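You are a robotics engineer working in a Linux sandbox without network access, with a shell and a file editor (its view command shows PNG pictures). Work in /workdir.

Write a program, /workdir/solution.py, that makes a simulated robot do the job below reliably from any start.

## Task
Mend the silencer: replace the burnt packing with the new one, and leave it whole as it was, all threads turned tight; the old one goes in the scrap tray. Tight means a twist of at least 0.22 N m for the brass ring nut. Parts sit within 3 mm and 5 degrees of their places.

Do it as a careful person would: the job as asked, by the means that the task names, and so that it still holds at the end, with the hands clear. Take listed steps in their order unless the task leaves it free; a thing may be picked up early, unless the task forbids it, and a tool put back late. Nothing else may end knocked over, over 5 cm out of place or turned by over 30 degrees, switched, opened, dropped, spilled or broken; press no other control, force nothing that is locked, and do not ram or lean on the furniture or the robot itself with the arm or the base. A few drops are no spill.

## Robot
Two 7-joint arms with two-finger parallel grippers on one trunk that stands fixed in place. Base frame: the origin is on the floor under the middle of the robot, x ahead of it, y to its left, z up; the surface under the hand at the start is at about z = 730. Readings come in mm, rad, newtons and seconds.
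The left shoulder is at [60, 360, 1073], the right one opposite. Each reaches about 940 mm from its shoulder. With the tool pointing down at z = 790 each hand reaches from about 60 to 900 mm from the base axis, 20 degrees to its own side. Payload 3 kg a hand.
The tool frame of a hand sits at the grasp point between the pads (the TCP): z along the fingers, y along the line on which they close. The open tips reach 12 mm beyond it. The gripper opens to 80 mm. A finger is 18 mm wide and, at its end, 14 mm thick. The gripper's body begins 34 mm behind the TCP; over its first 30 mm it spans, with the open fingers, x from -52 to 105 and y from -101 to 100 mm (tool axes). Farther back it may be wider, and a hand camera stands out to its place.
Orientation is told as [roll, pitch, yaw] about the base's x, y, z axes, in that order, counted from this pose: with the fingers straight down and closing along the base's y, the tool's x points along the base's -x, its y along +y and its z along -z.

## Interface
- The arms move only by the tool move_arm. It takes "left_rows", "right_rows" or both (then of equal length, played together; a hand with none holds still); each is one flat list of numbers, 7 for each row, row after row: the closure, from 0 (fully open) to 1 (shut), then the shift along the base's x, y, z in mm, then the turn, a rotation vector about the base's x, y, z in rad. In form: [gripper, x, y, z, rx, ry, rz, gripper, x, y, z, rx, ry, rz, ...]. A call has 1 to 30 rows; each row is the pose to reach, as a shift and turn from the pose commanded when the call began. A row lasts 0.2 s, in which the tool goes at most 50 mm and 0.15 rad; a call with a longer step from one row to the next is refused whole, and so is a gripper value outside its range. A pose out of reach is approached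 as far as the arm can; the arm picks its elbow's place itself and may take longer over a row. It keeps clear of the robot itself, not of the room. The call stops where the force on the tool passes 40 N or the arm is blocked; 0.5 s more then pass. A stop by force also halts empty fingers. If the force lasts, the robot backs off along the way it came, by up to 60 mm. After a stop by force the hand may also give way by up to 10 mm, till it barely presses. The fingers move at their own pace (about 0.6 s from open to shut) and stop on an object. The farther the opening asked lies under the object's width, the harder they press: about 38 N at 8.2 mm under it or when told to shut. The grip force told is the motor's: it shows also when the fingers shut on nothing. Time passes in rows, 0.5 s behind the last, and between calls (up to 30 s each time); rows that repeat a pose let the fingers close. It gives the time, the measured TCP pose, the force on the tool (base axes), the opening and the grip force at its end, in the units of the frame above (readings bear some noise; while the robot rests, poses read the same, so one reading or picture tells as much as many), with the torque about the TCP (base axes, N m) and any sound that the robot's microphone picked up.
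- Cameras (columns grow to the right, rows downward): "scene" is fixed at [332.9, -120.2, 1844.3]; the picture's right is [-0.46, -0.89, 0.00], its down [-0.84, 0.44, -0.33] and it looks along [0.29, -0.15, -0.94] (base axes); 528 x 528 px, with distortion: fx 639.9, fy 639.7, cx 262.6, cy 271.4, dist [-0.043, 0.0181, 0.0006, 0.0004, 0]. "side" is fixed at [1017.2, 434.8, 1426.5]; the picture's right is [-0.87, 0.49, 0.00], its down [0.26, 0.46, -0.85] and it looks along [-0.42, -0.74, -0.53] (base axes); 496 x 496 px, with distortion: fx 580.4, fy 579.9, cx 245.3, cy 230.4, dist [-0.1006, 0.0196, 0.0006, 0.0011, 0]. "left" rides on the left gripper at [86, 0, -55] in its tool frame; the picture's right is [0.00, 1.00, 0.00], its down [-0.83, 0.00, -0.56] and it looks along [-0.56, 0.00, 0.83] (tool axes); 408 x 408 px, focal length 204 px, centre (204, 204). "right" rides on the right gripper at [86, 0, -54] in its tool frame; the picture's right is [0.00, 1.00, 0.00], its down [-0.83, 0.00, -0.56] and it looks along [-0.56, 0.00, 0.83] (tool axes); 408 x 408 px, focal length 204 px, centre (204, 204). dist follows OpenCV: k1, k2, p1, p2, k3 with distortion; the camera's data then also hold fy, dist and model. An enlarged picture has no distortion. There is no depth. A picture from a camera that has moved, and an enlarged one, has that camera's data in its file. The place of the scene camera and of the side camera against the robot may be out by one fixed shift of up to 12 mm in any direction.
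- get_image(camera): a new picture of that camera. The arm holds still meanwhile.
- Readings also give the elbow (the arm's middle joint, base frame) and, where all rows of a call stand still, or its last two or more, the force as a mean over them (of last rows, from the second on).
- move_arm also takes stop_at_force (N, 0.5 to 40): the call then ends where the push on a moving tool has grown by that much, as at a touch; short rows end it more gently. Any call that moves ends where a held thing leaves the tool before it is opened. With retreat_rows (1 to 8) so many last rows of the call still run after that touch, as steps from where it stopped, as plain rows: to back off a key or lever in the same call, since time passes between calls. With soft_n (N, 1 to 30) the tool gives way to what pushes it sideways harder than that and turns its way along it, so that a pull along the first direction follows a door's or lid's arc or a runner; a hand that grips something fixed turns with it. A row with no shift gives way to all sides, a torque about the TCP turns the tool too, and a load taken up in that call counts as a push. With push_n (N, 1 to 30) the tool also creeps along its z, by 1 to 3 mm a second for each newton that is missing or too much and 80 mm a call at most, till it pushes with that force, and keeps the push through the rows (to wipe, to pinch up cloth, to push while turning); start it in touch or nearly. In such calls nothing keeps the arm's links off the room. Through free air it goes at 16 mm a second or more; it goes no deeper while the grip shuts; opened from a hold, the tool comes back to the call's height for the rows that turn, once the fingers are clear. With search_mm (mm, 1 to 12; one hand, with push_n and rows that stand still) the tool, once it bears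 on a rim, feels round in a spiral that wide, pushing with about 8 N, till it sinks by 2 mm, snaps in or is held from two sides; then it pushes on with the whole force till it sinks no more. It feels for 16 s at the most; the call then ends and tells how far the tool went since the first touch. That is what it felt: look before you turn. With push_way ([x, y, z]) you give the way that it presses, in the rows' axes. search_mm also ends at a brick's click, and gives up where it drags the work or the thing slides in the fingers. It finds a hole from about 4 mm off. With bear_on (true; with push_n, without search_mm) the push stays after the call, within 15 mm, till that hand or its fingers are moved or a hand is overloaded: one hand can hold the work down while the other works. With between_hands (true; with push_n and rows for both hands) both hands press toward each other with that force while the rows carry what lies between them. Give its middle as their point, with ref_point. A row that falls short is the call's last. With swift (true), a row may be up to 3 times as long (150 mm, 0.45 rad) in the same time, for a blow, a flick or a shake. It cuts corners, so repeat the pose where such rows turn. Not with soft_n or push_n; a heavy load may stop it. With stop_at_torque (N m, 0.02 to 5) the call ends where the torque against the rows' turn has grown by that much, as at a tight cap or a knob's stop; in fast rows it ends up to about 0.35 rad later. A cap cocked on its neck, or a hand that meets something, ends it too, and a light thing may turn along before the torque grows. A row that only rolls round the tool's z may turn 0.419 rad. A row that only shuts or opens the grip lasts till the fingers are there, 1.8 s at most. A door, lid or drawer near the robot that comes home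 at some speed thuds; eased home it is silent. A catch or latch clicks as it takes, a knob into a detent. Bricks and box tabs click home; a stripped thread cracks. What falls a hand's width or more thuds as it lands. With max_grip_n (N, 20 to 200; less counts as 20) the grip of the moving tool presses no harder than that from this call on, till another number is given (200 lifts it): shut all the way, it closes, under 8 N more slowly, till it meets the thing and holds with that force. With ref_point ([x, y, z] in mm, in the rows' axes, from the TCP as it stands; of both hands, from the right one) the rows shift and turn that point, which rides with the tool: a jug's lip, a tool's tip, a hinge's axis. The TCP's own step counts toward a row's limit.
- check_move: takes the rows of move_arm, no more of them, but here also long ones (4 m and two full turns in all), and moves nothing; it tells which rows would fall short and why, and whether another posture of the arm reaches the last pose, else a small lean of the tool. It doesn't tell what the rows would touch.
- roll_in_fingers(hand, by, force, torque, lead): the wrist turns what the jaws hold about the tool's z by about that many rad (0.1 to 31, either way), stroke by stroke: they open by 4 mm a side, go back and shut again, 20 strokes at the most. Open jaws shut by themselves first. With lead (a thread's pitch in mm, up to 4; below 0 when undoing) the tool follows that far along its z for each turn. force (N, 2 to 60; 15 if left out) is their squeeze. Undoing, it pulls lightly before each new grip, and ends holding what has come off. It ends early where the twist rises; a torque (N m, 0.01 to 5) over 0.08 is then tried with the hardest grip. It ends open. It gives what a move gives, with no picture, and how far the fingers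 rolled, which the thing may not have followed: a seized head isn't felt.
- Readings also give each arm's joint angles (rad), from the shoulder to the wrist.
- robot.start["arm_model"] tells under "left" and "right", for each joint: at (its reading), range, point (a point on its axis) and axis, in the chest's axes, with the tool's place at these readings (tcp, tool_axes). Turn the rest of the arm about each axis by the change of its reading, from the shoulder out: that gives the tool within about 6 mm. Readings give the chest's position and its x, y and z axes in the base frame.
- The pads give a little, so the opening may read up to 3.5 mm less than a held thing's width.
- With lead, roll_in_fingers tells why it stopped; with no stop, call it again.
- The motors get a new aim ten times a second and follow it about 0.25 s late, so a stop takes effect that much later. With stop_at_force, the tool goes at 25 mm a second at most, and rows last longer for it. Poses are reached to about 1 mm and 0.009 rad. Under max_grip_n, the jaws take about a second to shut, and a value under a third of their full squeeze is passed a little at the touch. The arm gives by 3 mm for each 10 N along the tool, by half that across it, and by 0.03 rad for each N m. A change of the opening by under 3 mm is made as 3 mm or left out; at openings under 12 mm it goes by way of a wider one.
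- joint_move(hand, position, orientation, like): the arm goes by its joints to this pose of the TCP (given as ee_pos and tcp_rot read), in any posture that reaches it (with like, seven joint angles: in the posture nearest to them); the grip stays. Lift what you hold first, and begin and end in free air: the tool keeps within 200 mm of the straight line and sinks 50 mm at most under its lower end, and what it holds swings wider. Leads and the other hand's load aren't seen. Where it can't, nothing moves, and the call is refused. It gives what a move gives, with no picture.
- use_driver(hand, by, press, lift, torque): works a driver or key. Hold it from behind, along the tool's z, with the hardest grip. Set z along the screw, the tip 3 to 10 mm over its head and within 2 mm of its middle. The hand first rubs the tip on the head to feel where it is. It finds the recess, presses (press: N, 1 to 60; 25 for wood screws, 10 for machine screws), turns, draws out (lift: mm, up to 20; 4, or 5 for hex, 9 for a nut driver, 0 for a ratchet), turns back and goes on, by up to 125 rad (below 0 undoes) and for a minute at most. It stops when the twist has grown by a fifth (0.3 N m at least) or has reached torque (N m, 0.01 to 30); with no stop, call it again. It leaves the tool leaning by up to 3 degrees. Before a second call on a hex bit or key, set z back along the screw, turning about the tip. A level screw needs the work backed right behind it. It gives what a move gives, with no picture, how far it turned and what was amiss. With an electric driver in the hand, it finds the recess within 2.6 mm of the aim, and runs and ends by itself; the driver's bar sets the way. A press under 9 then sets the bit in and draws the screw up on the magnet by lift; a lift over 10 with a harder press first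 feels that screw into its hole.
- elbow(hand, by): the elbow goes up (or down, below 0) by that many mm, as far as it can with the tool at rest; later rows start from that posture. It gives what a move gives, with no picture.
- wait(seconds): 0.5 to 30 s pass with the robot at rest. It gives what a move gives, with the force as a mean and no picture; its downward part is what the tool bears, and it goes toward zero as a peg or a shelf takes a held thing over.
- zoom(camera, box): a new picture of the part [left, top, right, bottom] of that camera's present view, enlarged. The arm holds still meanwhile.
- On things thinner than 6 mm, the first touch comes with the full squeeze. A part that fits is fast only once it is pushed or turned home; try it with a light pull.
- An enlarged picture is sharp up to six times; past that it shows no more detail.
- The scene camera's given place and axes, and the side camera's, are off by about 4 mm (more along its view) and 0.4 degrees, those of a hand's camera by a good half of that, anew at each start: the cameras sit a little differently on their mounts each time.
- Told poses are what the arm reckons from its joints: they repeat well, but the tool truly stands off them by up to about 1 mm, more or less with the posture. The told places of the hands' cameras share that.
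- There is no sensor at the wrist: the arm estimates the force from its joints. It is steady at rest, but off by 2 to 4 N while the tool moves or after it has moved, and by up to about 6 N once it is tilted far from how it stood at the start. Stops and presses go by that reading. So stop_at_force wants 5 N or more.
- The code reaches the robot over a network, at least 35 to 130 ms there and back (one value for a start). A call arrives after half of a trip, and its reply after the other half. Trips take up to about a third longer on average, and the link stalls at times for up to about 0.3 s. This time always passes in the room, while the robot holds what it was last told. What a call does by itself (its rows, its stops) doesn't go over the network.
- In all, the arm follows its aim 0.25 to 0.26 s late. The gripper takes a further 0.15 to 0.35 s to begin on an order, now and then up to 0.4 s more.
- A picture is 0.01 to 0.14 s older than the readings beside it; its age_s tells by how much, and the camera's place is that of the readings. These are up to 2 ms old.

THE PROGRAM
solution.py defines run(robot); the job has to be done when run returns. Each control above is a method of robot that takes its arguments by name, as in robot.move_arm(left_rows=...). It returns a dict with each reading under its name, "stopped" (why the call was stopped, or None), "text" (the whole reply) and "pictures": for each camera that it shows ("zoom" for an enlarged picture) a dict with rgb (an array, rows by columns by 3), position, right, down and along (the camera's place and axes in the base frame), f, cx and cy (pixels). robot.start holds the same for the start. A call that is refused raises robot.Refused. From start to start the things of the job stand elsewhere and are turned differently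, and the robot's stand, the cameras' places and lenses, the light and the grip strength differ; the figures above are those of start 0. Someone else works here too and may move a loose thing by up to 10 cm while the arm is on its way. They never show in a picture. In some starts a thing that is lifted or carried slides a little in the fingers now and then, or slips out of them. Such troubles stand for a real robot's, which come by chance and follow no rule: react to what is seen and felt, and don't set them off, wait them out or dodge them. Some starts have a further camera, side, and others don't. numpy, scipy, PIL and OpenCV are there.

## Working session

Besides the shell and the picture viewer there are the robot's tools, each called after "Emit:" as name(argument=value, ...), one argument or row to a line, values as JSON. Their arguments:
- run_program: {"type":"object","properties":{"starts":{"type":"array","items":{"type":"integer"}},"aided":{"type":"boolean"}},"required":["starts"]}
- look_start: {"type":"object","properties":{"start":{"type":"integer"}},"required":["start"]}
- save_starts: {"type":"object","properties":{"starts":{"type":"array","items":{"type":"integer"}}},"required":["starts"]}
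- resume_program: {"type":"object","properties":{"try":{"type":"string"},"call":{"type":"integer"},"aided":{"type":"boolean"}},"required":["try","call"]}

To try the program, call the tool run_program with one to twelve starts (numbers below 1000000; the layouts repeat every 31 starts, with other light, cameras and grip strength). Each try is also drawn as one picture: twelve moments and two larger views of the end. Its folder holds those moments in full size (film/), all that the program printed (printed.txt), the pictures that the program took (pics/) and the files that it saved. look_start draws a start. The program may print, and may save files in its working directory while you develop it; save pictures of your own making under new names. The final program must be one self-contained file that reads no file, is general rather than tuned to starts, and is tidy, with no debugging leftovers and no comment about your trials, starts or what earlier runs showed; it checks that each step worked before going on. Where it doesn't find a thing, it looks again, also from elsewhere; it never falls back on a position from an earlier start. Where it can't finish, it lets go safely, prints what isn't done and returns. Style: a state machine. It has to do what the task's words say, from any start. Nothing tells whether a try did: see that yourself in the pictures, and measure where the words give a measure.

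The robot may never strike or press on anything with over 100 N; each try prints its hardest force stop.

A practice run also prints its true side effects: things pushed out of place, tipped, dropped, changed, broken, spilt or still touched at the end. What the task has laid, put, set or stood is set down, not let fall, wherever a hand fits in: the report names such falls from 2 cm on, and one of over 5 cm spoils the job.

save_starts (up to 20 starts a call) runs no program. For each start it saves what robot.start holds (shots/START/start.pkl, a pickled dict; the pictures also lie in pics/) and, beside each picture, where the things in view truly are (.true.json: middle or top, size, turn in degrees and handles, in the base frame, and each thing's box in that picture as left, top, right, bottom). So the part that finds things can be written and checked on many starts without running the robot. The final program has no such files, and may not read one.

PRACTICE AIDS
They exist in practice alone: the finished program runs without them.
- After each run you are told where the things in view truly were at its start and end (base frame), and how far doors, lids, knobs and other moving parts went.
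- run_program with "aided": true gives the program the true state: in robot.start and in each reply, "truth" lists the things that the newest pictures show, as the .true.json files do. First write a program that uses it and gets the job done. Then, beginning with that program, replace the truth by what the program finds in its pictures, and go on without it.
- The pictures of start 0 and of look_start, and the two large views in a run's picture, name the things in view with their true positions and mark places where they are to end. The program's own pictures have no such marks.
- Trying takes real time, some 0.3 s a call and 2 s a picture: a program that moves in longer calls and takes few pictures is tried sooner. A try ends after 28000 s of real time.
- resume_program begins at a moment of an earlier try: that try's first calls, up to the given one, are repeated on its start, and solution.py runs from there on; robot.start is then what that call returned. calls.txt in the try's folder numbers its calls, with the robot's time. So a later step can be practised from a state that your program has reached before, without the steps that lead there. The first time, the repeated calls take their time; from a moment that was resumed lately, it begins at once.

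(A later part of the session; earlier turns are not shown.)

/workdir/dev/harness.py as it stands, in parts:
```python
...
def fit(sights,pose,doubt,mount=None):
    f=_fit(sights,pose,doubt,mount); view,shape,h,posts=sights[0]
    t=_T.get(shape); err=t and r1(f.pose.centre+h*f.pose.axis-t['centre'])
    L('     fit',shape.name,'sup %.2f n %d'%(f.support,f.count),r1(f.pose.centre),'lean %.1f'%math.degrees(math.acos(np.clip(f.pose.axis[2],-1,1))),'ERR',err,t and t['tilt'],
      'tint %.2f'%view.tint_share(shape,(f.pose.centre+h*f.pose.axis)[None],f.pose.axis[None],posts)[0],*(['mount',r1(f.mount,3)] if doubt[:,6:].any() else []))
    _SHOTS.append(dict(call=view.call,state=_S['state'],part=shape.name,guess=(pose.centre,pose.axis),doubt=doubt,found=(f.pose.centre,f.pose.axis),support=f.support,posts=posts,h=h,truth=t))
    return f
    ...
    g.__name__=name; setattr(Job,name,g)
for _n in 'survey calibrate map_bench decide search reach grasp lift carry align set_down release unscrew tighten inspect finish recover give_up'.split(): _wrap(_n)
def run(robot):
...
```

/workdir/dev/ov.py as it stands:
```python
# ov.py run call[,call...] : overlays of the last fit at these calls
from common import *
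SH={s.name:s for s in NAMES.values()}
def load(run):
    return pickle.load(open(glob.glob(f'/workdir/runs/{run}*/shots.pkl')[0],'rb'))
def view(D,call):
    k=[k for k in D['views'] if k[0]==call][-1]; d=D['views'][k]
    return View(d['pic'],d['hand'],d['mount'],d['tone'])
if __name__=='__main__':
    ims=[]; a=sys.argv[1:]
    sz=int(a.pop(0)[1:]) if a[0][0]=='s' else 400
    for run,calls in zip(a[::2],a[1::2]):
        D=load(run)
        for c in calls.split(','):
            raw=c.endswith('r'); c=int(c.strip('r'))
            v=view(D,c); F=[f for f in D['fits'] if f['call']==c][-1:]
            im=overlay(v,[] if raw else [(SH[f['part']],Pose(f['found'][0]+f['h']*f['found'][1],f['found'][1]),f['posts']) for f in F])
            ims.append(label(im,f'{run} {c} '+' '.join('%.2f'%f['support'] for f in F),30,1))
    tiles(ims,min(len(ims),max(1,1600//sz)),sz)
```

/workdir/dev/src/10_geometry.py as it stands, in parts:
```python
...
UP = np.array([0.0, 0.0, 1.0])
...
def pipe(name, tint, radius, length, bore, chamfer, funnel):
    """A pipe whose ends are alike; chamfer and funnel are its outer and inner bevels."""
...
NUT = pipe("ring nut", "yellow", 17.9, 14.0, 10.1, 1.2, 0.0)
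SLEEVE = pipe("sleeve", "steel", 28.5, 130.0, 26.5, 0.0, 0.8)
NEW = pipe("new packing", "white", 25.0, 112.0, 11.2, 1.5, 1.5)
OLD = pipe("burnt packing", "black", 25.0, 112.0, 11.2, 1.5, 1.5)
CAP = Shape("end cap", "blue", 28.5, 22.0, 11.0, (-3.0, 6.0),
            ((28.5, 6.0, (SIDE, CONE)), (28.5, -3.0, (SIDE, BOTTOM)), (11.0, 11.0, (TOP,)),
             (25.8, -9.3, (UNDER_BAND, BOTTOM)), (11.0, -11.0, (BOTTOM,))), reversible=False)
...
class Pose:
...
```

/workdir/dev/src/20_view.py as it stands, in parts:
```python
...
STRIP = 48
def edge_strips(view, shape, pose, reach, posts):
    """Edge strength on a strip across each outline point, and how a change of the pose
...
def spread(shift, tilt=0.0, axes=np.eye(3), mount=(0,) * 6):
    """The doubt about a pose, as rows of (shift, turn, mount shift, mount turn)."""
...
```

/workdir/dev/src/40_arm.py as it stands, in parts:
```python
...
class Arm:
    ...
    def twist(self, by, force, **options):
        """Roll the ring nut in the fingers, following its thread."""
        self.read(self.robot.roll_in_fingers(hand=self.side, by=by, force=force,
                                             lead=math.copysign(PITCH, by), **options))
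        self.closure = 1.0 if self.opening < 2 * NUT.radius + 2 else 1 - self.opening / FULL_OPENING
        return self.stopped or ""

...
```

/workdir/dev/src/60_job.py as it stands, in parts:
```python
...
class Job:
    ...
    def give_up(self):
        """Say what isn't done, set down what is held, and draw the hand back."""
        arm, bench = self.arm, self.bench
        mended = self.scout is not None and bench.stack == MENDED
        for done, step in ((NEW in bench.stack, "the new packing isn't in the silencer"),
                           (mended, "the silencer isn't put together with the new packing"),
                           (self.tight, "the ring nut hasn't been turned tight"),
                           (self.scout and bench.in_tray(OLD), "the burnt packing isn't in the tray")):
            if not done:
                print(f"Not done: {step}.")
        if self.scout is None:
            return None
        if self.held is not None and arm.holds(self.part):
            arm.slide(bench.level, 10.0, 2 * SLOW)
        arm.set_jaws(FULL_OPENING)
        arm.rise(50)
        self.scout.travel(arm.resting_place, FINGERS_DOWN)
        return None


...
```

```bash
cd /workdir/dev; cat > t9.py <<'EOF'
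from ov import *
runs=['017_start0','017_start9','017_start5','017_start16']
DS={r:load(r) for r in runs}
def cases(name,states):
    out=[]
    for r,D in DS.items():
        seen=set(); off=np.array(D['bench']['foot']); off=off-np.append([f for f in D['fits'] if f['part']=='ring nut'][0]['truth']['centre'][:2],730)
        for f in D['fits']:
            if f['part']==name and f['state'] in states and f['call'] not in seen and f['truth'] and f['truth']['tilt']<1 and f['support']>0.65:
                seen.add(f['call']); v=view(D,f['call'])
                if v.focal[0]>260: out.append((v,f['truth']['centre']+off,f['posts']))
    return out
def test(C,sh):
    R=[]
    for v,c,posts in C:
        f=fit([(v,sh,0,posts)],Pose(c),spread(2.0,0.02))
        st,_,_=edge_strips(v,sh,f.pose,1.5,posts); T=v.hand[1]
        R.append([*(T.T@(f.pose.centre-c))[:2],(f.pose.centre-c)[2],*(T.T@np.cross(UP,f.pose.axis)*57.3)[:2],f.support,st[:,STRIP].mean()])
    R=np.array(R); return R.mean(0).round(3),R[:,:5].std(0).round(2),len(R)
if __name__=='__main__':
  np.set_printoptions(suppress=True,linewidth=200)
  ST=('search','reach','release','inspect')
  for sh in (NUT,CAP,SLEEVE,NEW,OLD): print(sh.name,*test(cases(sh.name,ST),sh))
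  C=cases('new packing',ST)
  for b,ch,fu in((11.4,1.5,1.5),(11.5,1.5,1.5),(11.6,1.5,1.5),(11.8,1.5,1.5),(11.5,1.5,1.2),(11.8,1.5,1.2),(12,1.5,1.0),(11.5,1.2,1.5),(11.5,1.0,1.5)):
    print(b,ch,fu,*test(C,pipe('n','white',25,112,b,ch,fu)))
  C=cases('ring nut',ST)
  for r,b,ch in((18,10.1,1.2),(18,10.2,1.2),(18,10.3,1.2),(18.1,10.2,1.2),(18,10.2,1.0),(18,10.2,1.5),(18,10,1.2)):
    print(r,b,ch,*test(C,pipe('n','yellow',r,14,b,ch,0)))
EOF
python3 t9.py
```

```text
ring nut [ 0.01  -0.165  0.251 -0.119 -0.698  0.844  0.81 ] [0.26 0.24 0.18 0.08 0.21] 12
end cap [ 0.083 -0.109  0.205 -0.112 -0.005  0.93   0.818] [0.21 0.37 0.22 0.13 0.12] 12
sleeve [ 0.067 -0.228 -0.112 -0.137  0.145  0.91   0.728] [0.34 0.23 0.19 0.05 0.07] 12
new packing [ 1.111  0.053  1.245 -0.113 -0.178  0.926  0.774] [0.55 0.26 0.5  0.1  0.17] 12
burnt packing [ 0.544 -0.206  1.098 -0.016 -0.141  0.828  0.699] [0.5  0.3  0.43 0.18 0.21] 16
11.4 1.5 1.5 [ 1.047  0.037  1.139 -0.108 -0.137  0.924  0.773] [0.53 0.25 0.45 0.11 0.16] 12
11.5 1.5 1.5 [ 1.011  0.024  1.08  -0.099 -0.119  0.922  0.77 ] [0.51 0.24 0.43 0.13 0.15] 12
11.6 1.5 1.5 [ 0.983 -0.011  1.05  -0.077 -0.12   0.909  0.765] [0.49 0.25 0.42 0.18 0.12] 12
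11.8 1.5 1.5 [ 0.985 -0.092  1.06  -0.022 -0.113  0.844  0.749] [0.5  0.39 0.43 0.34 0.12] 12
11.5 1.5 1.2 [ 1.056  0.055  1.119 -0.111 -0.16   0.928  0.774] [0.52 0.26 0.45 0.09 0.16] 12
11.8 1.5 1.2 [ 0.988 -0.014  1.065 -0.076 -0.115  0.883  0.762] [0.5  0.26 0.43 0.2  0.14] 12
12 1.5 1.0 [ 1.01  -0.01   1.115 -0.082 -0.108  0.866  0.748] [0.51 0.25 0.45 0.19 0.15] 12
11.5 1.2 1.5 [ 0.798  0.049  0.724 -0.109 -0.145  0.927  0.783] [0.42 0.24 0.35 0.1  0.14] 12
11.5 1.0 1.5 [ 0.633  0.062  0.457 -0.11  -0.144  0.917  0.771] [0.38 0.24 0.31 0.09 0.18] 12
18 10.1 1.2 [-0.374 -0.161 -0.208 -0.117 -0.678  0.84   0.809] [0.27 0.24 0.2  0.08 0.22] 12
18 10.2 1.2 [-0.396 -0.166 -0.243 -0.125 -0.561  0.849  0.814] [0.27 0.24 0.18 0.08 0.21] 12
18 10.3 1.2 [-0.483 -0.167 -0.355 -0.128 -0.458  0.857  0.813] [0.27 0.24 0.18 0.09 0.2 ] 12
18.1 10.2 1.2 [-0.761 -0.163 -0.677 -0.131 -0.542  0.838  0.813] [0.28 0.23 0.2  0.08 0.22] 12
18 10.2 1.0 [-0.636 -0.165 -0.585 -0.094 -0.247  0.896  0.826] [0.24 0.24 0.17 0.08 0.19] 12
18 10.2 1.5 [-0.127 -0.173  0.13  -0.113 -1.277  0.719  0.756] [0.3  0.24 0.17 0.09 0.3 ] 12
18 10 1.2 [-0.413 -0.155 -0.248 -0.096 -0.763  0.785  0.798] [0.26 0.24 0.21 0.09 0.22] 12
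```

```bash
cd /workdir/runs; for r in 017_start9 017_start5 017_start16; do echo $r; grep -h "mount\|roll_in" $r/log.txt | sed -e "s/.*'by'/by/; s/'force.*w /w /; s/.*fit ring nut//" | cut -c1-200; grep -h "== " $r/log.txt | awk '{print $4}' | grep -v decide | tr '\n' ' ' | sed 's/reach grasp lift carry align set_down release/MOVE/g'; echo; done
```

```text
017_start9
 sup 0.89 n 1080 [823.3, 251.3, 729.0] lean 0.0 ERR [-0.7, 0.3, -1.0] 0 tint 0.99 mount [-0.093, 1.539, -0.372, -0.002, -0.002, -0.005]
 sup 0.90 n 998 [823.3, 251.3, 730.5] lean 0.0 ERR [-0.7, 0.3, 0.5] 0 tint 0.99 mount [-0.128, 1.611, -1.913, -0.002, -0.002, -0.004]
by: -12.566370614359172, w 53.6 q7 0.548 el [354.0, 318.0, 1209.0]  ['fingers rolled: -12.566', 'strokes: 6']
by: -12.566370614359172, w 53.6 q7 0.55 el [353.0, 313.0, 1209.0]  ['fingers rolled: -12.566', 'strokes: 5']
by: -12.566370614359172, w 34.7 q7 1.857 el [349.0, 292.0, 1208.0] it has come off its thread and is still held ['fingers rolled: -4.538', 'strokes: 2']
by: 12.566370614359172, w 54.6 q7 -2.025 el [360.0, 349.0, 1203.0]  ['fingers rolled: 12.566', 'strokes: 5']
by: 12.566370614359172, w 54.2 q7 -2.018 el [361.0, 347.0, 1199.0]  ['fingers rolled: 12.566', 'strokes: 5']
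by: 12.566370614359172, w 54.6 q7 1.339 el [351.0, 295.0, 1206.0] the twist at the wrist rose to the torque asked for ['fingers rolled: 0.541', 'strokes: 2']
by: 12.566370614359172, w 53.6 q7 0.798 el [352.0, 304.0, 1208.0] the twist at the wrist rose to the torque asked for ['fingers rolled: 0.192', 'strokes: 2']
survey calibrate map_bench search unscrew lift carry align set_down release MOVE MOVE reach grasp lift carry align carry align set_down release MOVE MOVE MOVE MOVE MOVE tighten inspect finish 
017_start5
 sup 0.89 n 1043 [761.0, -305.4, 731.5] lean 0.0 ERR [1.0, -0.4, 1.5] 0 tint 0.84 mount [0.381, -2.288, -0.051, -0.003, -0.0, 0.001]
 sup 0.89 n 988 [761.0, -305.4, 730.5] lean 0.0 ERR [1.0, -0.4, 0.5] 0 tint 0.84 mount [0.376, -2.285, 0.918, -0.003, 0.0, 0.002]
by: -12.566370614359172, w 54.6 q7 -1.979 el [314.0, -387.0, 1277.0]  ['fingers rolled: -12.566', 'strokes: 5']
by: -12.566370614359172, w 53.6 q7 -1.977 el [313.0, -385.0, 1278.0]  ['fingers rolled: -12.566', 'strokes: 5']
by: -12.566370614359172, w 34.4 q7 -3.442 el [314.0, -422.0, 1269.0] it has come off its thread and is still held ['fingers rolled: -4.712', 'strokes: 2']
by: 12.566370614359172, w 53.6 q7 0.48 el [308.0, -319.0, 1281.0]  ['fingers rolled: 12.566', 'strokes: 5']
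by: 12.566370614359172, w 53.6 q7 0.522 el [310.0, -328.0, 1281.0]  ['fingers rolled: 12.566', 'strokes: 5']
by: 12.566370614359172, w 52.4 q7 -2.089 el [314.0, -388.0, 1276.0] the twist at the wrist rose to the torque asked for ['fingers rolled: 0.192', 'strokes: 2']
by: 12.566370614359172, w 54.6 q7 -2.063 el [314.0, -387.0, 1277.0] the twist at the wrist rose to the torque asked for ['fingers rolled: 0.367', 'strokes: 2']
survey calibrate map_bench search unscrew lift carry align lift carry align set_down release MOVE MOVE reach grasp lift carry align carry align set_down release MOVE MOVE MOVE MOVE MOVE tighten inspect finish 
017_start16
 sup 0.91 n 1044 [758.9, -254.5, 729.3] lean 0.0 ERR [-1.1, 0.5, -0.7] 0 tint 0.87 mount [0.247, -0.657, 0.18, 0.001, -0.004, 0.005]
 sup 0.92 n 992 [758.9, -254.5, 728.9] lean 0.0 ERR [-1.1, 0.5, -1.1] 0 tint 0.87 mount [0.243, -0.691, 0.56, 0.001, -0.004, 0.005]
by: -12.566370614359172, w 53.5 q7 -1.981 el [319.0, -371.0, 1272.0]  ['fingers rolled: -12.566', 'strokes: 5']
by: -12.566370614359172, w 53.5 q7 -1.972 el [317.0, -370.0, 1274.0]  ['fingers rolled: -12.566', 'strokes: 5']
by: -12.566370614359172, w 35.3 q7 -3.437 el [323.0, -403.0, 1262.0] it has come off its thread and is still held ['fingers rolled: -8.901', 'strokes: 5']
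by: 12.566370614359172, w 53.5 q7 0.531 el [310.0, -310.0, 1277.0]  ['fingers rolled: 12.566', 'strokes: 5']
by: 12.566370614359172, w 53.5 q7 0.543 el [311.0, -313.0, 1276.0]  ['fingers rolled: 12.566', 'strokes: 5']
by: 12.566370614359172, w 53.5 q7 -2.077 el [320.0, -374.0, 1270.0] the twist at the wrist rose to the torque asked for ['fingers rolled: 0.192', 'strokes: 2']
by: 12.566370614359172, w 54.5 q7 -1.965 el [319.0, -370.0, 1272.0] the twist at the wrist rose to the torque asked for ['fingers rolled: 0.367', 'strokes: 2']
survey calibrate map_bench search unscrew lift carry align set_down release MOVE MOVE reach grasp lift carry align carry align set_down release MOVE MOVE MOVE MOVE MOVE tighten inspect finish 
```

```bash
cd /workdir; ls; ls dev dev/src; wc -l dev/src/*; cat dev/build.sh; cat dev/src/00* dev/src/10* dev/src/20*
```

```text
dev
pics
runs
shots
solution.py
start0
dev:
build.sh
common.py
e1.py
e2.py
e3.py
e4.py
e5.py
e6.py
e7.py
e8.py
e9.py
ed.py
harness.py
lg.sh
m1.png
m2.png
m3.png
mont.py
ov.py
src
summ.py
t.png
t1.py
t2.py
t3.py
t4.py
t5.py
t6.py
t7.py
t8.py
t9.py
tile.py
xlib.py

dev/src:
10_geometry.py
20_view.py
30_bench.py
40_arm.py
50_grips.py
55_scout.py
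60_job.py
  209 dev/src/10_geometry.py
  270 dev/src/20_view.py
  241 dev/src/30_bench.py
  225 dev/src/40_arm.py
  156 dev/src/50_grips.py
   88 dev/src/55_scout.py
  444 dev/src/60_job.py
 1633 total
#!/bin/bash
# build.sh         -> final program;  build.sh dev [config.py] -> with the harness
cd /workdir; cat dev/src/*.py > solution.py
if [ "$1" = dev ]; then cat dev/harness.py >> solution.py; [ -n "$2" ] && cat dev/$2 >> solution.py; fi
python3 -m py_compile solution.py && wc -l solution.py; rm -rf __pycache__
"""Repack the silencer: nut, cap, sleeve and burnt packing off; new packing, sleeve, cap, nut on.

Lengths are in mm and angles in rad, in the base frame unless said otherwise. The file goes from
the shapes of the things over seeing, the map of the bench, the arm and the choice of grips to
the state machine that does the job.
"""
import collections
import itertools
import math
from dataclasses import dataclass, field

import cv2
import numpy as np
from scipy import ndimage
from scipy.spatial.transform import Rotation, Slerp

UP = np.array([0.0, 0.0, 1.0])


def unit(v):
    v = np.asarray(v, float)
    return v / np.maximum(np.linalg.norm(v, axis=-1, keepdims=True), 1e-9)


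def turn(rotvec):
    return Rotation.from_rotvec(rotvec).as_matrix()


def rotvec_of(matrix):
    return Rotation.from_matrix(matrix).as_rotvec()


def turn_between(a, b):
    """The least rotation that takes direction a to direction b."""
    axis = np.cross(a, b)
    size = np.linalg.norm(axis)
    return turn((axis / size if size > 1e-9 else np.eye(3)[0]) * math.atan2(size, np.dot(a, b)))


def heading(angle):
    """The level direction(s) at these angles from the base's x."""
    return np.stack([np.cos(angle), np.sin(angle), np.zeros_like(angle)], -1)


def at_height(p, z):
    return np.array([p[0], p[1], z], float)


def flat_distance(a, b):
    return np.linalg.norm(np.asarray(a)[..., :2] - np.asarray(b)[..., :2], axis=-1)


def wrap(angle, middle=0.0):
    return (angle - middle + math.pi) % (2 * math.pi) + middle - math.pi


# ---------------------------------------------------------------------------------------------
# The things. All parts are round, so a pose is a centre and an axis.
# ---------------------------------------------------------------------------------------------

SIDE, TOP, BOTTOM = (1.0, 0.0), (0.0, 1.0), (0.0, -1.0)
CONE, UNDER_BAND = (0.27, 0.96), (0.96, -0.27)


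@dataclass(frozen=True)
class Shape:
    """A body of revolution; heights count from its centre, along its axis.

    wall: from where to where it has its full radius.
    rings: its edges as (radius, height, faces); a ring shows where one of its faces, each given
    by its normal (outward, upward), looks toward the camera.
    """
    name: str
    tint: str
    radius: float
    length: float
    bore: float
    wall: tuple
    rings: tuple
    reversible: bool = True


def pipe(name, tint, radius, length, bore, chamfer, funnel):
    """A pipe whose ends are alike; chamfer and funnel are its outer and inner bevels."""
    h = length / 2
    rings = []
    for sign, end in ((1, TOP), (-1, BOTTOM)):
        bevel = (0.707, 0.707 * sign)
        rings += [(radius, sign * (h - chamfer), (SIDE, bevel if chamfer else end)),
                  (bore + funnel, sign * h, (end,))]
        if chamfer:
            rings.append((radius - chamfer, sign * h, (end, bevel)))
        if funnel:
            rings.append((bore, sign * (h - funnel), ((-0.707, 0.707 * sign),)))
    return Shape(name, tint, radius, length, bore, (chamfer - h, h - chamfer), tuple(rings))


NUT = pipe("ring nut", "yellow", 17.9, 14.0, 10.1, 1.2, 0.0)
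SLEEVE = pipe("sleeve", "steel", 28.5, 130.0, 26.5, 0.0, 0.8)
NEW = pipe("new packing", "white", 25.0, 112.0, 11.2, 1.5, 1.5)
OLD = pipe("burnt packing", "black", 25.0, 112.0, 11.2, 1.5, 1.5)
CAP = Shape("end cap", "blue", 28.5, 22.0, 11.0, (-3.0, 6.0),
            ((28.5, 6.0, (SIDE, CONE)), (28.5, -3.0, (SIDE, BOTTOM)), (11.0, 11.0, (TOP,)),
             (25.8, -9.3, (UNDER_BAND, BOTTOM)), (11.0, -11.0, (BOTTOM,))), reversible=False)

BENCH_LEVEL = 730.0  # roughly; the silencer's measured height gives it exactly

# The silencer's core tube stands on a plate. Heights count from the bench.
SEAT = {OLD: 101.0, NEW: 101.0, SLEEVE: 102.0, CAP: 170.0, NUT: 188.0}
MENDED = [NEW, SLEEVE, CAP, NUT]
TUBE_RADIUS, TUBE_TOP = 11.0, 196.0
PLATE_RADIUS, PLATE_TOP = 66.0, 16.0
COLLAR_RADIUS, COLLAR_TOP = 29.0, 45.0
PITCH, THREAD_LENGTH = 1.5, 6.0
TRAY_LENGTH, TRAY_WIDTH, TRAY_RIM, TRAY_FLOOR = 160.0, 110.0, 35.0, 4.0


@dataclass
class Pose:
    centre: np.ndarray
    axis: np.ndarray = field(default_factory=UP.copy)

    @property
    def lean(self):
        """The angle between the axis and the vertical, whichever end is up."""
        return math.acos(min(1.0, abs(self.axis[2])))

    def moved(self, rotation, shift):
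        return Pose(rotation @ self.centre + shift, rotation @ self.axis)

    def differs(self, other, shift, angle):
        return bool(np.linalg.norm(self.centre - other.centre) > shift or self.axis @ other.axis < math.cos(angle))


def half_height(shape, axes):
    """How far a shape with its axis along axes (..., 3) reaches above or below its centre."""
    rise = np.minimum(np.abs(axes[..., 2]), 1.0)
    return shape.length / 2 * rise + shape.radius * np.sqrt(1 - rise ** 2)


def facing(centres, axes, eye):
    """The eye's distance from and height along each axis, and two directions across the axis,
    the first toward the eye."""
    offset = eye - centres
    up = np.sum(offset * axes, -1)
    across = offset - up[:, None] * axes + 1e-6
    toward = unit(across)
    return np.linalg.norm(across, axis=-1), up, toward, np.cross(axes, toward)


def outline(shape, centres, axes, eye, spacing):
    """The edges of a shape in N poses as seen from eye: points, tangents and which face the eye."""
    far, up, e1, e2 = facing(centres, axes, eye)
    points, tangents, shown = [], [], []
    for radius, height, faces in shape.rings:
        count = max(8, int(2 * math.pi * radius / spacing))
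        angle = (np.arange(count) + 0.5) * 2 * math.pi / count
        cos, sin = np.cos(angle)[None, :, None], np.sin(angle)[None, :, None]
        out = cos * e1[:, None] + sin * e2[:, None]
        points.append(centres[:, None] + radius * out + height * axes[:, None])
        tangents.append(cos * e2[:, None] - sin * e1[:, None])
        toward = far[:, None] * cos[..., 0] - radius, (up - height)[:, None]
        shown.append(np.any([a * toward[0] + b * toward[1] > 0.04 * np.hypot(*toward)
                             for a, b in faces], axis=0))
    low, high = shape.wall
    count = max(1, int((high - low) / spacing))
    heights = low + (np.arange(count) + 0.5) * (high - low) / count
    cos = np.minimum(shape.radius / far, 1.0)[:, None]
    for sign in (1, -1):
        foot = centres + shape.radius * (cos * e1 + sign * np.sqrt(1 - cos ** 2) * e2)
        points.append(foot[:, None] + heights[None, :, None] * axes[:, None])
        tangents.append(np.repeat(axes[:, None], count, 1))
        shown.append(np.repeat(cos < 0.98, count, 1))
    return np.concatenate(points, 1), np.concatenate(tangents, 1), np.concatenate(shown, 1)


def skin(shape, centres, axes, eye):
    """Points (N, M, 3) that the eye sees in the shape's own colour: on its wall and near end."""
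    _, up, e1, e2 = facing(centres, axes, eye)
    spots = [(0.85 * shape.radius, angle, np.full(len(up), height))
             for angle in (-0.8, 0.0, 0.8) for height in np.linspace(*shape.wall, 6)[1:-1]]
    if shape.radius - shape.bore > 5:
        spots += [((shape.radius + shape.bore) / 2, angle, np.sign(up) * 0.45 * shape.length)
                  for angle in np.arange(8) * math.pi / 4]
    return np.stack([centres + radius * (math.cos(angle) * e1 + math.sin(angle) * e2)
                     + height[:, None] * axes for radius, angle, height in spots], 1)


def behind_box(points, eye, low, high):
    """Whether a box hides the points from the eye."""
    ray = points - eye
    ray = np.where(np.abs(ray) < 1e-9, 1e-9, ray)
    a, b = (np.asarray(low) - eye) / ray, (np.asarray(high) - eye) / ray
    enter, leave = np.minimum(a, b).max(-1), np.maximum(a, b).min(-1)
    return (enter < leave) & (enter < 1) & (leave > 0)


def behind_post(points, eye, post):
    """Whether an upright cylinder (x, y, radius, foot, top) hides the points from the eye."""
    x, y, radius, foot, top = post
    ray, start = points - eye, eye[:2] - (x, y)
    a = np.maximum(np.sum(ray[..., :2] ** 2, -1), 1e-9)
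    b = ray[..., :2] @ start
    root = np.sqrt(np.maximum(b * b - a * (start @ start - radius ** 2), 0))
    rise = np.where(np.abs(ray[..., 2]) < 1e-9, 1e-9, ray[..., 2])
    c, d = (foot - eye[2]) / rise, (top - eye[2]) / rise
    enter = np.maximum((-b - root) / a, np.minimum(c, d))
    leave = np.minimum((-b + root) / a, np.maximum(c, d))
    return (enter < leave) & (enter < 0.999) & (leave > 0)


# ---------------------------------------------------------------------------------------------
# Seeing
# ---------------------------------------------------------------------------------------------

# Tones are (brightness, red over green, blue over green) on a log scale. A tint is the range of
# tones that a thing has, counted from the tone of the bench in the same camera.
TINTS = {
    "bench": ((-1.2, -0.08, -0.08), (1.0, 0.058, 0.058)),
    "blue": ((-1.5, -1.0, 0.28), (1.5, 0.03, 1.5)),
    "yellow": ((-1.2, 0.10, -2.0), (1.5, 0.46, -0.22)),
    "red": ((-1.5, 0.42, -0.10), (1.5, 2.0, 0.30)),
    "white": ((-0.1, 0.085, -0.08), (2.0, 0.24, 0.12)),
    "black": ((-2.5, 0.13, -0.10), (-0.3, 0.36, 0.20)),
    "steel": ((-0.7, -0.02, 0.03), (0.7, 0.30, 0.17)),
}
TINT_SOFTNESS = np.array([0.3, 0.04, 0.04])
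USUAL_BENCH_TONE = np.array([4.45, -0.14, -0.16])


class View:
    """A picture with its camera. hand: (TCP, tool axes, opening) if the camera rides on one."""

    def __init__(self, picture, hand=None, mount=np.zeros(6), bench_tone=USUAL_BENCH_TONE):
        rgb = np.asarray(picture["rgb"], np.float32)
        self.size = np.array(rgb.shape[1::-1])
        self.focal = np.array([picture["f"], picture.get("fy", picture["f"])], float)
        self.middle = np.array([picture["cx"], picture["cy"]], float) - 0.5
        self.dist = picture.get("dist")
        self.hand = hand
        axes = np.array([picture[k] for k in ("right", "down", "along")], float).T
        self.told = np.array(picture["position"], float), Rotation.from_matrix(axes).as_matrix()
        self.set_mount(mount)
        red, green, blue = np.moveaxis(np.log(rgb + 14), -1, 0)
        self.tones = np.dstack([(red + green + blue) / 3, 0.9 * (red - green), 0.9 * (blue - green)])
        self.smooth = cv2.GaussianBlur(self.tones, (0, 0), 1.2)
        self.bench_tone = bench_tone

    def find_bench_tone(self):
        """The tone of the green that lies before the robot; None if too little of it shows."""
        x, y = np.mgrid[450:950:8, -650:650:8].reshape(2, -1)
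        points = np.column_stack([x, y, np.full(len(x), BENCH_LEVEL)])
        pixels = self.project(points)
        tones = sample(self.smooth, pixels)[self.shows(points, pixels)]
        tones = tones[(np.abs(tones[:, 1] - tones[:, 2]) < 0.3) & (tones[:, 1] + tones[:, 2] < -0.15)]
        if len(tones) < 200:
            return None
        green = tones[:, 1] + tones[:, 2]
        return np.median(tones[green < np.percentile(green, 20) + 0.07], 0)

    def set_mount(self, mount):
        """Correct the told camera by a shift and a turn, in tool axes for a hand camera."""
        tool = np.eye(3) if self.hand is None else self.hand[1]
        self.eye = self.told[0] + tool @ mount[:3]
        self.axes = turn(tool @ mount[3:]) @ self.told[1]

    def project(self, points):
        local = (points - self.eye) @ self.axes
        xy = local[..., :2] / np.maximum(local[..., 2:], 1.0)
        if self.dist is not None:
            k1, k2, p1, p2 = self.dist[:4]
            x, y = np.clip(xy[..., 0], -1, 1), np.clip(xy[..., 1], -1, 1)
            r2 = x * x + y * y
            gain = 1 + k1 * r2 + k2 * r2 * r2
            xy = np.stack([x * gain + 2 * p1 * x * y + p2 * (r2 + 2 * x * x),
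                           y * gain + 2 * p2 * x * y + p1 * (r2 + 2 * y * y)], -1)
        return xy * self.focal + self.middle

    def scale_at(self, point):
        """Pixels per mm."""
        return self.focal[0] / max((point - self.eye) @ self.axes[:, 2], 20.0)

    def shows(self, points, pixels, posts=()):
        """Whether points are in the picture and hidden neither by the hand nor by the posts."""
        shown = np.all((pixels > 2) & (pixels < self.size - 3), -1)
        shown &= (points - self.eye) @ self.axes[:, 2] > 15
        if self.hand is not None:
            tcp, tool, opening = self.hand
            local, eye = (points - tcp) @ tool, (self.eye - tcp) @ tool
            local[..., 1] = np.abs(local[..., 1])
            half = opening / 2
            for low, high in (((-10, half - 1.5, -12), (10, half + 16, 13)),
                              ((-12, half + 2, -40), (12, half + 30, -6)),
                              ((-60, -110, -120), (22, 110, -33))):
                shown &= ~behind_box(local, eye, low, high)
        for post in posts:
            shown &= ~behind_post(points, self.eye, post)
        return shown

    def edges(self, shape, centres, axes, spacing, posts=()):
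        """Outline points, their pixels, the edges' normals in the picture, and which show."""
        points, tangents, shown = outline(shape, centres, axes, self.eye, spacing)
        pixels = self.project(points)
        along = unit(self.project(points + 0.2 * tangents) - pixels)
        normals = np.stack([-along[..., 1], along[..., 0]], -1)
        return points, pixels, normals, shown & self.shows(points, pixels, posts)

    def tint(self, name, points, posts=(), hidden=0.0):
        """How well the picture has this tint (0 to 1) where it shows the points."""
        pixels = self.project(points)
        low, high = TINTS[name]
        tones = sample(self.smooth, pixels) - self.bench_tone
        inside = np.clip(np.minimum(tones - low, high - tones) / TINT_SOFTNESS + 0.5, 0, 1).min(-1)
        return np.where(self.shows(points, pixels, posts), inside, hidden)

    def tint_share(self, shape, centres, axes, posts=()):
        """For N poses, the share of what shows of the shape that has its tint."""
        tint = self.tint(shape.tint, skin(shape, centres, axes, self.eye), posts, np.nan)
        return np.nansum(tint, 1) / np.maximum(np.sum(~np.isnan(tint), 1), 0.4 * tint.shape[1])

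    def edge_share(self, shape, centres, axes, posts=()):
        """For N poses, roughly the share of the outline that lies on edges."""
        _, pixels, normals, shown = self.edges(shape, centres, axes, shape.radius / 2.5, posts)
        across = sample(self.smooth, pixels + normals) - sample(self.smooth, pixels - normals)
        along = normals[..., ::-1] * (1, -1)
        along = sample(self.smooth, pixels + along) - sample(self.smooth, pixels - along)
        across, along = (np.linalg.norm(d * (1, 2, 2), axis=-1) for d in (across, along))
        strength = np.maximum(across - along, 0) / (across + 0.06)
        return np.sum(strength * shown, 1) / np.maximum(shown.sum(1), 0.3 * shown.shape[1])


def sample(image, pixels):
    """The image's values at pixel positions (..., 2)."""
    flat = pixels.reshape(-1, 2).astype(np.float32)
    flat = np.vstack([flat, np.zeros((-len(flat) % 1024, 2), np.float32)]).reshape(-1, 1024, 2)
    values = cv2.remap(image, flat, None, cv2.INTER_LINEAR, borderMode=cv2.BORDER_REPLICATE)
    count = pixels.size // 2
    return values.reshape(-1, *image.shape[2:])[:count].reshape(pixels.shape[:-1] + image.shape[2:])


STRIP = 48


def edge_strips(view, shape, pose, reach, posts):
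    """Edge strength on a strip across each outline point, and how a change of the pose
    (shift, turn) or of the camera's mount (shift, turn) moves the point along its strip."""
    scale = view.scale_at(pose.centre)
    points, pixels, normals, shown = (
        a[0] for a in view.edges(shape, pose.centre[None], pose.axis[None], 2.0, posts))
    points, pixels, normals = points[shown], pixels[shown], normals[shown]
    if not len(points):
        return np.zeros((0, 2 * STRIP + 1)), np.zeros((0, 12)), 1.0
    step = max(0.5, reach * scale / STRIP)
    across = np.arange(-STRIP, STRIP + 1)[None, :, None, None] * step
    along = np.linspace(-1, 1, 7)[None, None, :, None] * max(2.0, 0.9 * scale)
    tangents = normals[:, ::-1] * (1, -1)
    grid = pixels[:, None, None] + across * normals[:, None, None] + along * tangents[:, None, None]
    blur = max(1.0, 1.1 / step)
    slope = ndimage.gaussian_filter1d(sample(view.tones, grid).mean(2), blur, axis=1, order=1)
    strength = np.linalg.norm(slope, axis=-1) * blur
    strength /= strength + 2.5 * np.median(strength) + 0.004
    gradient = np.stack([np.sum((view.project(points + 0.1 * e) - pixels) * normals, -1)
                         for e in np.eye(3)], -1) * 10 / step
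    tool = np.eye(3) if view.hand is None else view.hand[1]
    motion = np.hstack([gradient, np.cross(points - pose.centre, gradient),
                        -gradient @ tool, -np.cross(points - view.eye, gradient) @ tool])
    return strength, motion, step


def read_strips(strength, offsets):
    """Strip values at offsets (K, M) from the strips' middles."""
    where = np.clip(offsets + STRIP, 0, 2 * STRIP - 1e-3)
    index = where.astype(int)
    rows = np.arange(len(strength))
    return strength[rows, index] + (where - index) * (strength[rows, index + 1] - strength[rows, index])


def spread(shift, tilt=0.0, axes=np.eye(3), mount=(0,) * 6):
    """The doubt about a pose, as rows of (shift, turn, mount shift, mount turn)."""
    rows = np.zeros((12, 12))
    rows[:3, :3] = (axes * shift).T
    rows[3:6, 3:6] = (axes * tilt).T
    rows[6:, 6:] = np.diag(mount)
    return rows[np.abs(rows).sum(1) > 0]


@dataclass
class Fit:
    pose: Pose
    support: float
    count: int
    mount: np.ndarray


def fit(sights, pose, doubt, mount=None):
    """Lay outlines on the edges of the pictures.

    sights: (view, shape, the shape's height over pose.centre, posts that may hide it).
    Fit.support is the share of the outline that lies on an edge.
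    """
    random = np.random.default_rng(0)
    mount = np.zeros(6) if mount is None else mount.copy()
    total = np.zeros(len(doubt))
    lever = max(shape.length / 2 + abs(height) for _, shape, height, _ in sights)
    wide = 2.5 * max(np.linalg.norm(doubt * np.repeat([1, lever, 1, 150], 3), axis=1))
    support, count = 0.0, 0
    for reach, width in ((wide + 2, 1.0), (wide / 3 + 1.5, 0.25), (1.5, 0.0), (1.5, 0.0)):
        strips = []
        for view, shape, height, posts in sights:
            part = Pose(pose.centre + height * pose.axis, pose.axis)
            strength, motion, _ = edge_strips(view, shape, part, reach, posts)
            motion[:, 3:6] += np.cross(height * pose.axis, motion[:, :3])
            strips.append((strength, motion))
        strength = np.vstack([s for s, _ in strips])
        motion = np.vstack([m for _, m in strips]) @ doubt.T
        count = len(strength)
        if count < 12:
            return Fit(pose, 0.0, count, mount)
        if width:
            best = search_strips(strength, motion, total, width, random)
        else:
            best, support = settle_strips(strength, motion, total)
        total += best
        change = best @ doubt
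        pose = Pose(pose.centre + change[:3], turn(change[3:6]) @ pose.axis)
        if doubt[:, 6:].any():
            mount += change[6:]
            for view, *_ in sights:
                view.set_mount(mount)
    return Fit(pose, support, count, mount)


def search_strips(strength, motion, total, width, random):
    """The change, in units of the doubt, that puts most of the outline on edges."""
    strength = strength - ndimage.gaussian_filter1d(strength, 8, axis=1)
    trials = random.normal(size=(1500, len(total))) * width
    trials[0] = 0
    for blur in (3.0, 2.2, 1.5, 1.0, 0.7, 0.5):
        smooth = ndimage.gaussian_filter1d(strength, blur, axis=1)
        scores = read_strips(smooth, trials @ motion.T).mean(1) - 0.001 * np.sum((trials + total) ** 2, 1)
        elite = trials[np.argsort(-scores)[:30]]
        stiffness = motion.T @ motion / len(motion) / blur ** 2 + np.eye(len(total)) / (0.4 * width) ** 2
        noise = random.normal(size=(690, len(total))) @ np.linalg.cholesky(np.linalg.inv(stiffness)).T
        trials = np.vstack([elite, np.tile(elite, (23, 1)) + noise])
    return elite[0]


def settle_strips(strength, motion, total):
    """Least squares on each strip's nearest edge; also gives the share of points that have one."""
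    left, middle, right = strength[:, :-2], strength[:, 1:-1], strength[:, 2:]
    peak = (middle > left) & (middle >= right) & (middle > 0.42)
    places = np.arange(1 - STRIP, STRIP) + (right - left) / np.maximum(2 * (2 * middle - left - right), 1e-6)
    rows = np.arange(len(strength))
    change = np.zeros(len(total))
    for width in (3.5, 2.5, 2.0, 2.0):
        misses = places - (motion @ change)[:, None]
        weights = peak * middle ** 2 * np.exp(-0.5 * np.minimum(misses / width, 8) ** 2)
        nearest = weights.argmax(1)
        weighted = motion * weights[rows, nearest, None] / 8
        change = np.linalg.solve(weighted.T @ motion + np.eye(len(total)),
                                 weighted.T @ places[rows, nearest] - total)
    return change, float(np.mean(peak[rows, nearest] & (np.abs(misses[rows, nearest]) < 3)))


def likely_poses(view, shape, centres, axes, posts=(), count=4):
    """The best few of many poses, by tint and edges; no two of them are at the same place."""
    tint = np.concatenate([view.tint_share(shape, centres[i:i + 20000], axes[i:i + 20000], posts)
                           for i in range(0, len(centres), 20000)] or [[]])
    keep = np.argsort(-tint)[:min(12000, np.sum(tint > 0.3))]
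    if not len(keep):
        return []
    centres, axes = centres[keep], axes[keep]
    scores = tint[keep] * view.edge_share(shape, centres, axes, posts)
    found = []
    while len(found) < count and scores.max() > 0.1:
        best = scores.argmax()
        found.append(Pose(centres[best], axes[best]))
        scores[flat_distance(centres, centres[best]) < 0.6 * shape.radius] = 0
    return foundcat: 'dev/src/00*': No such file or directory
```

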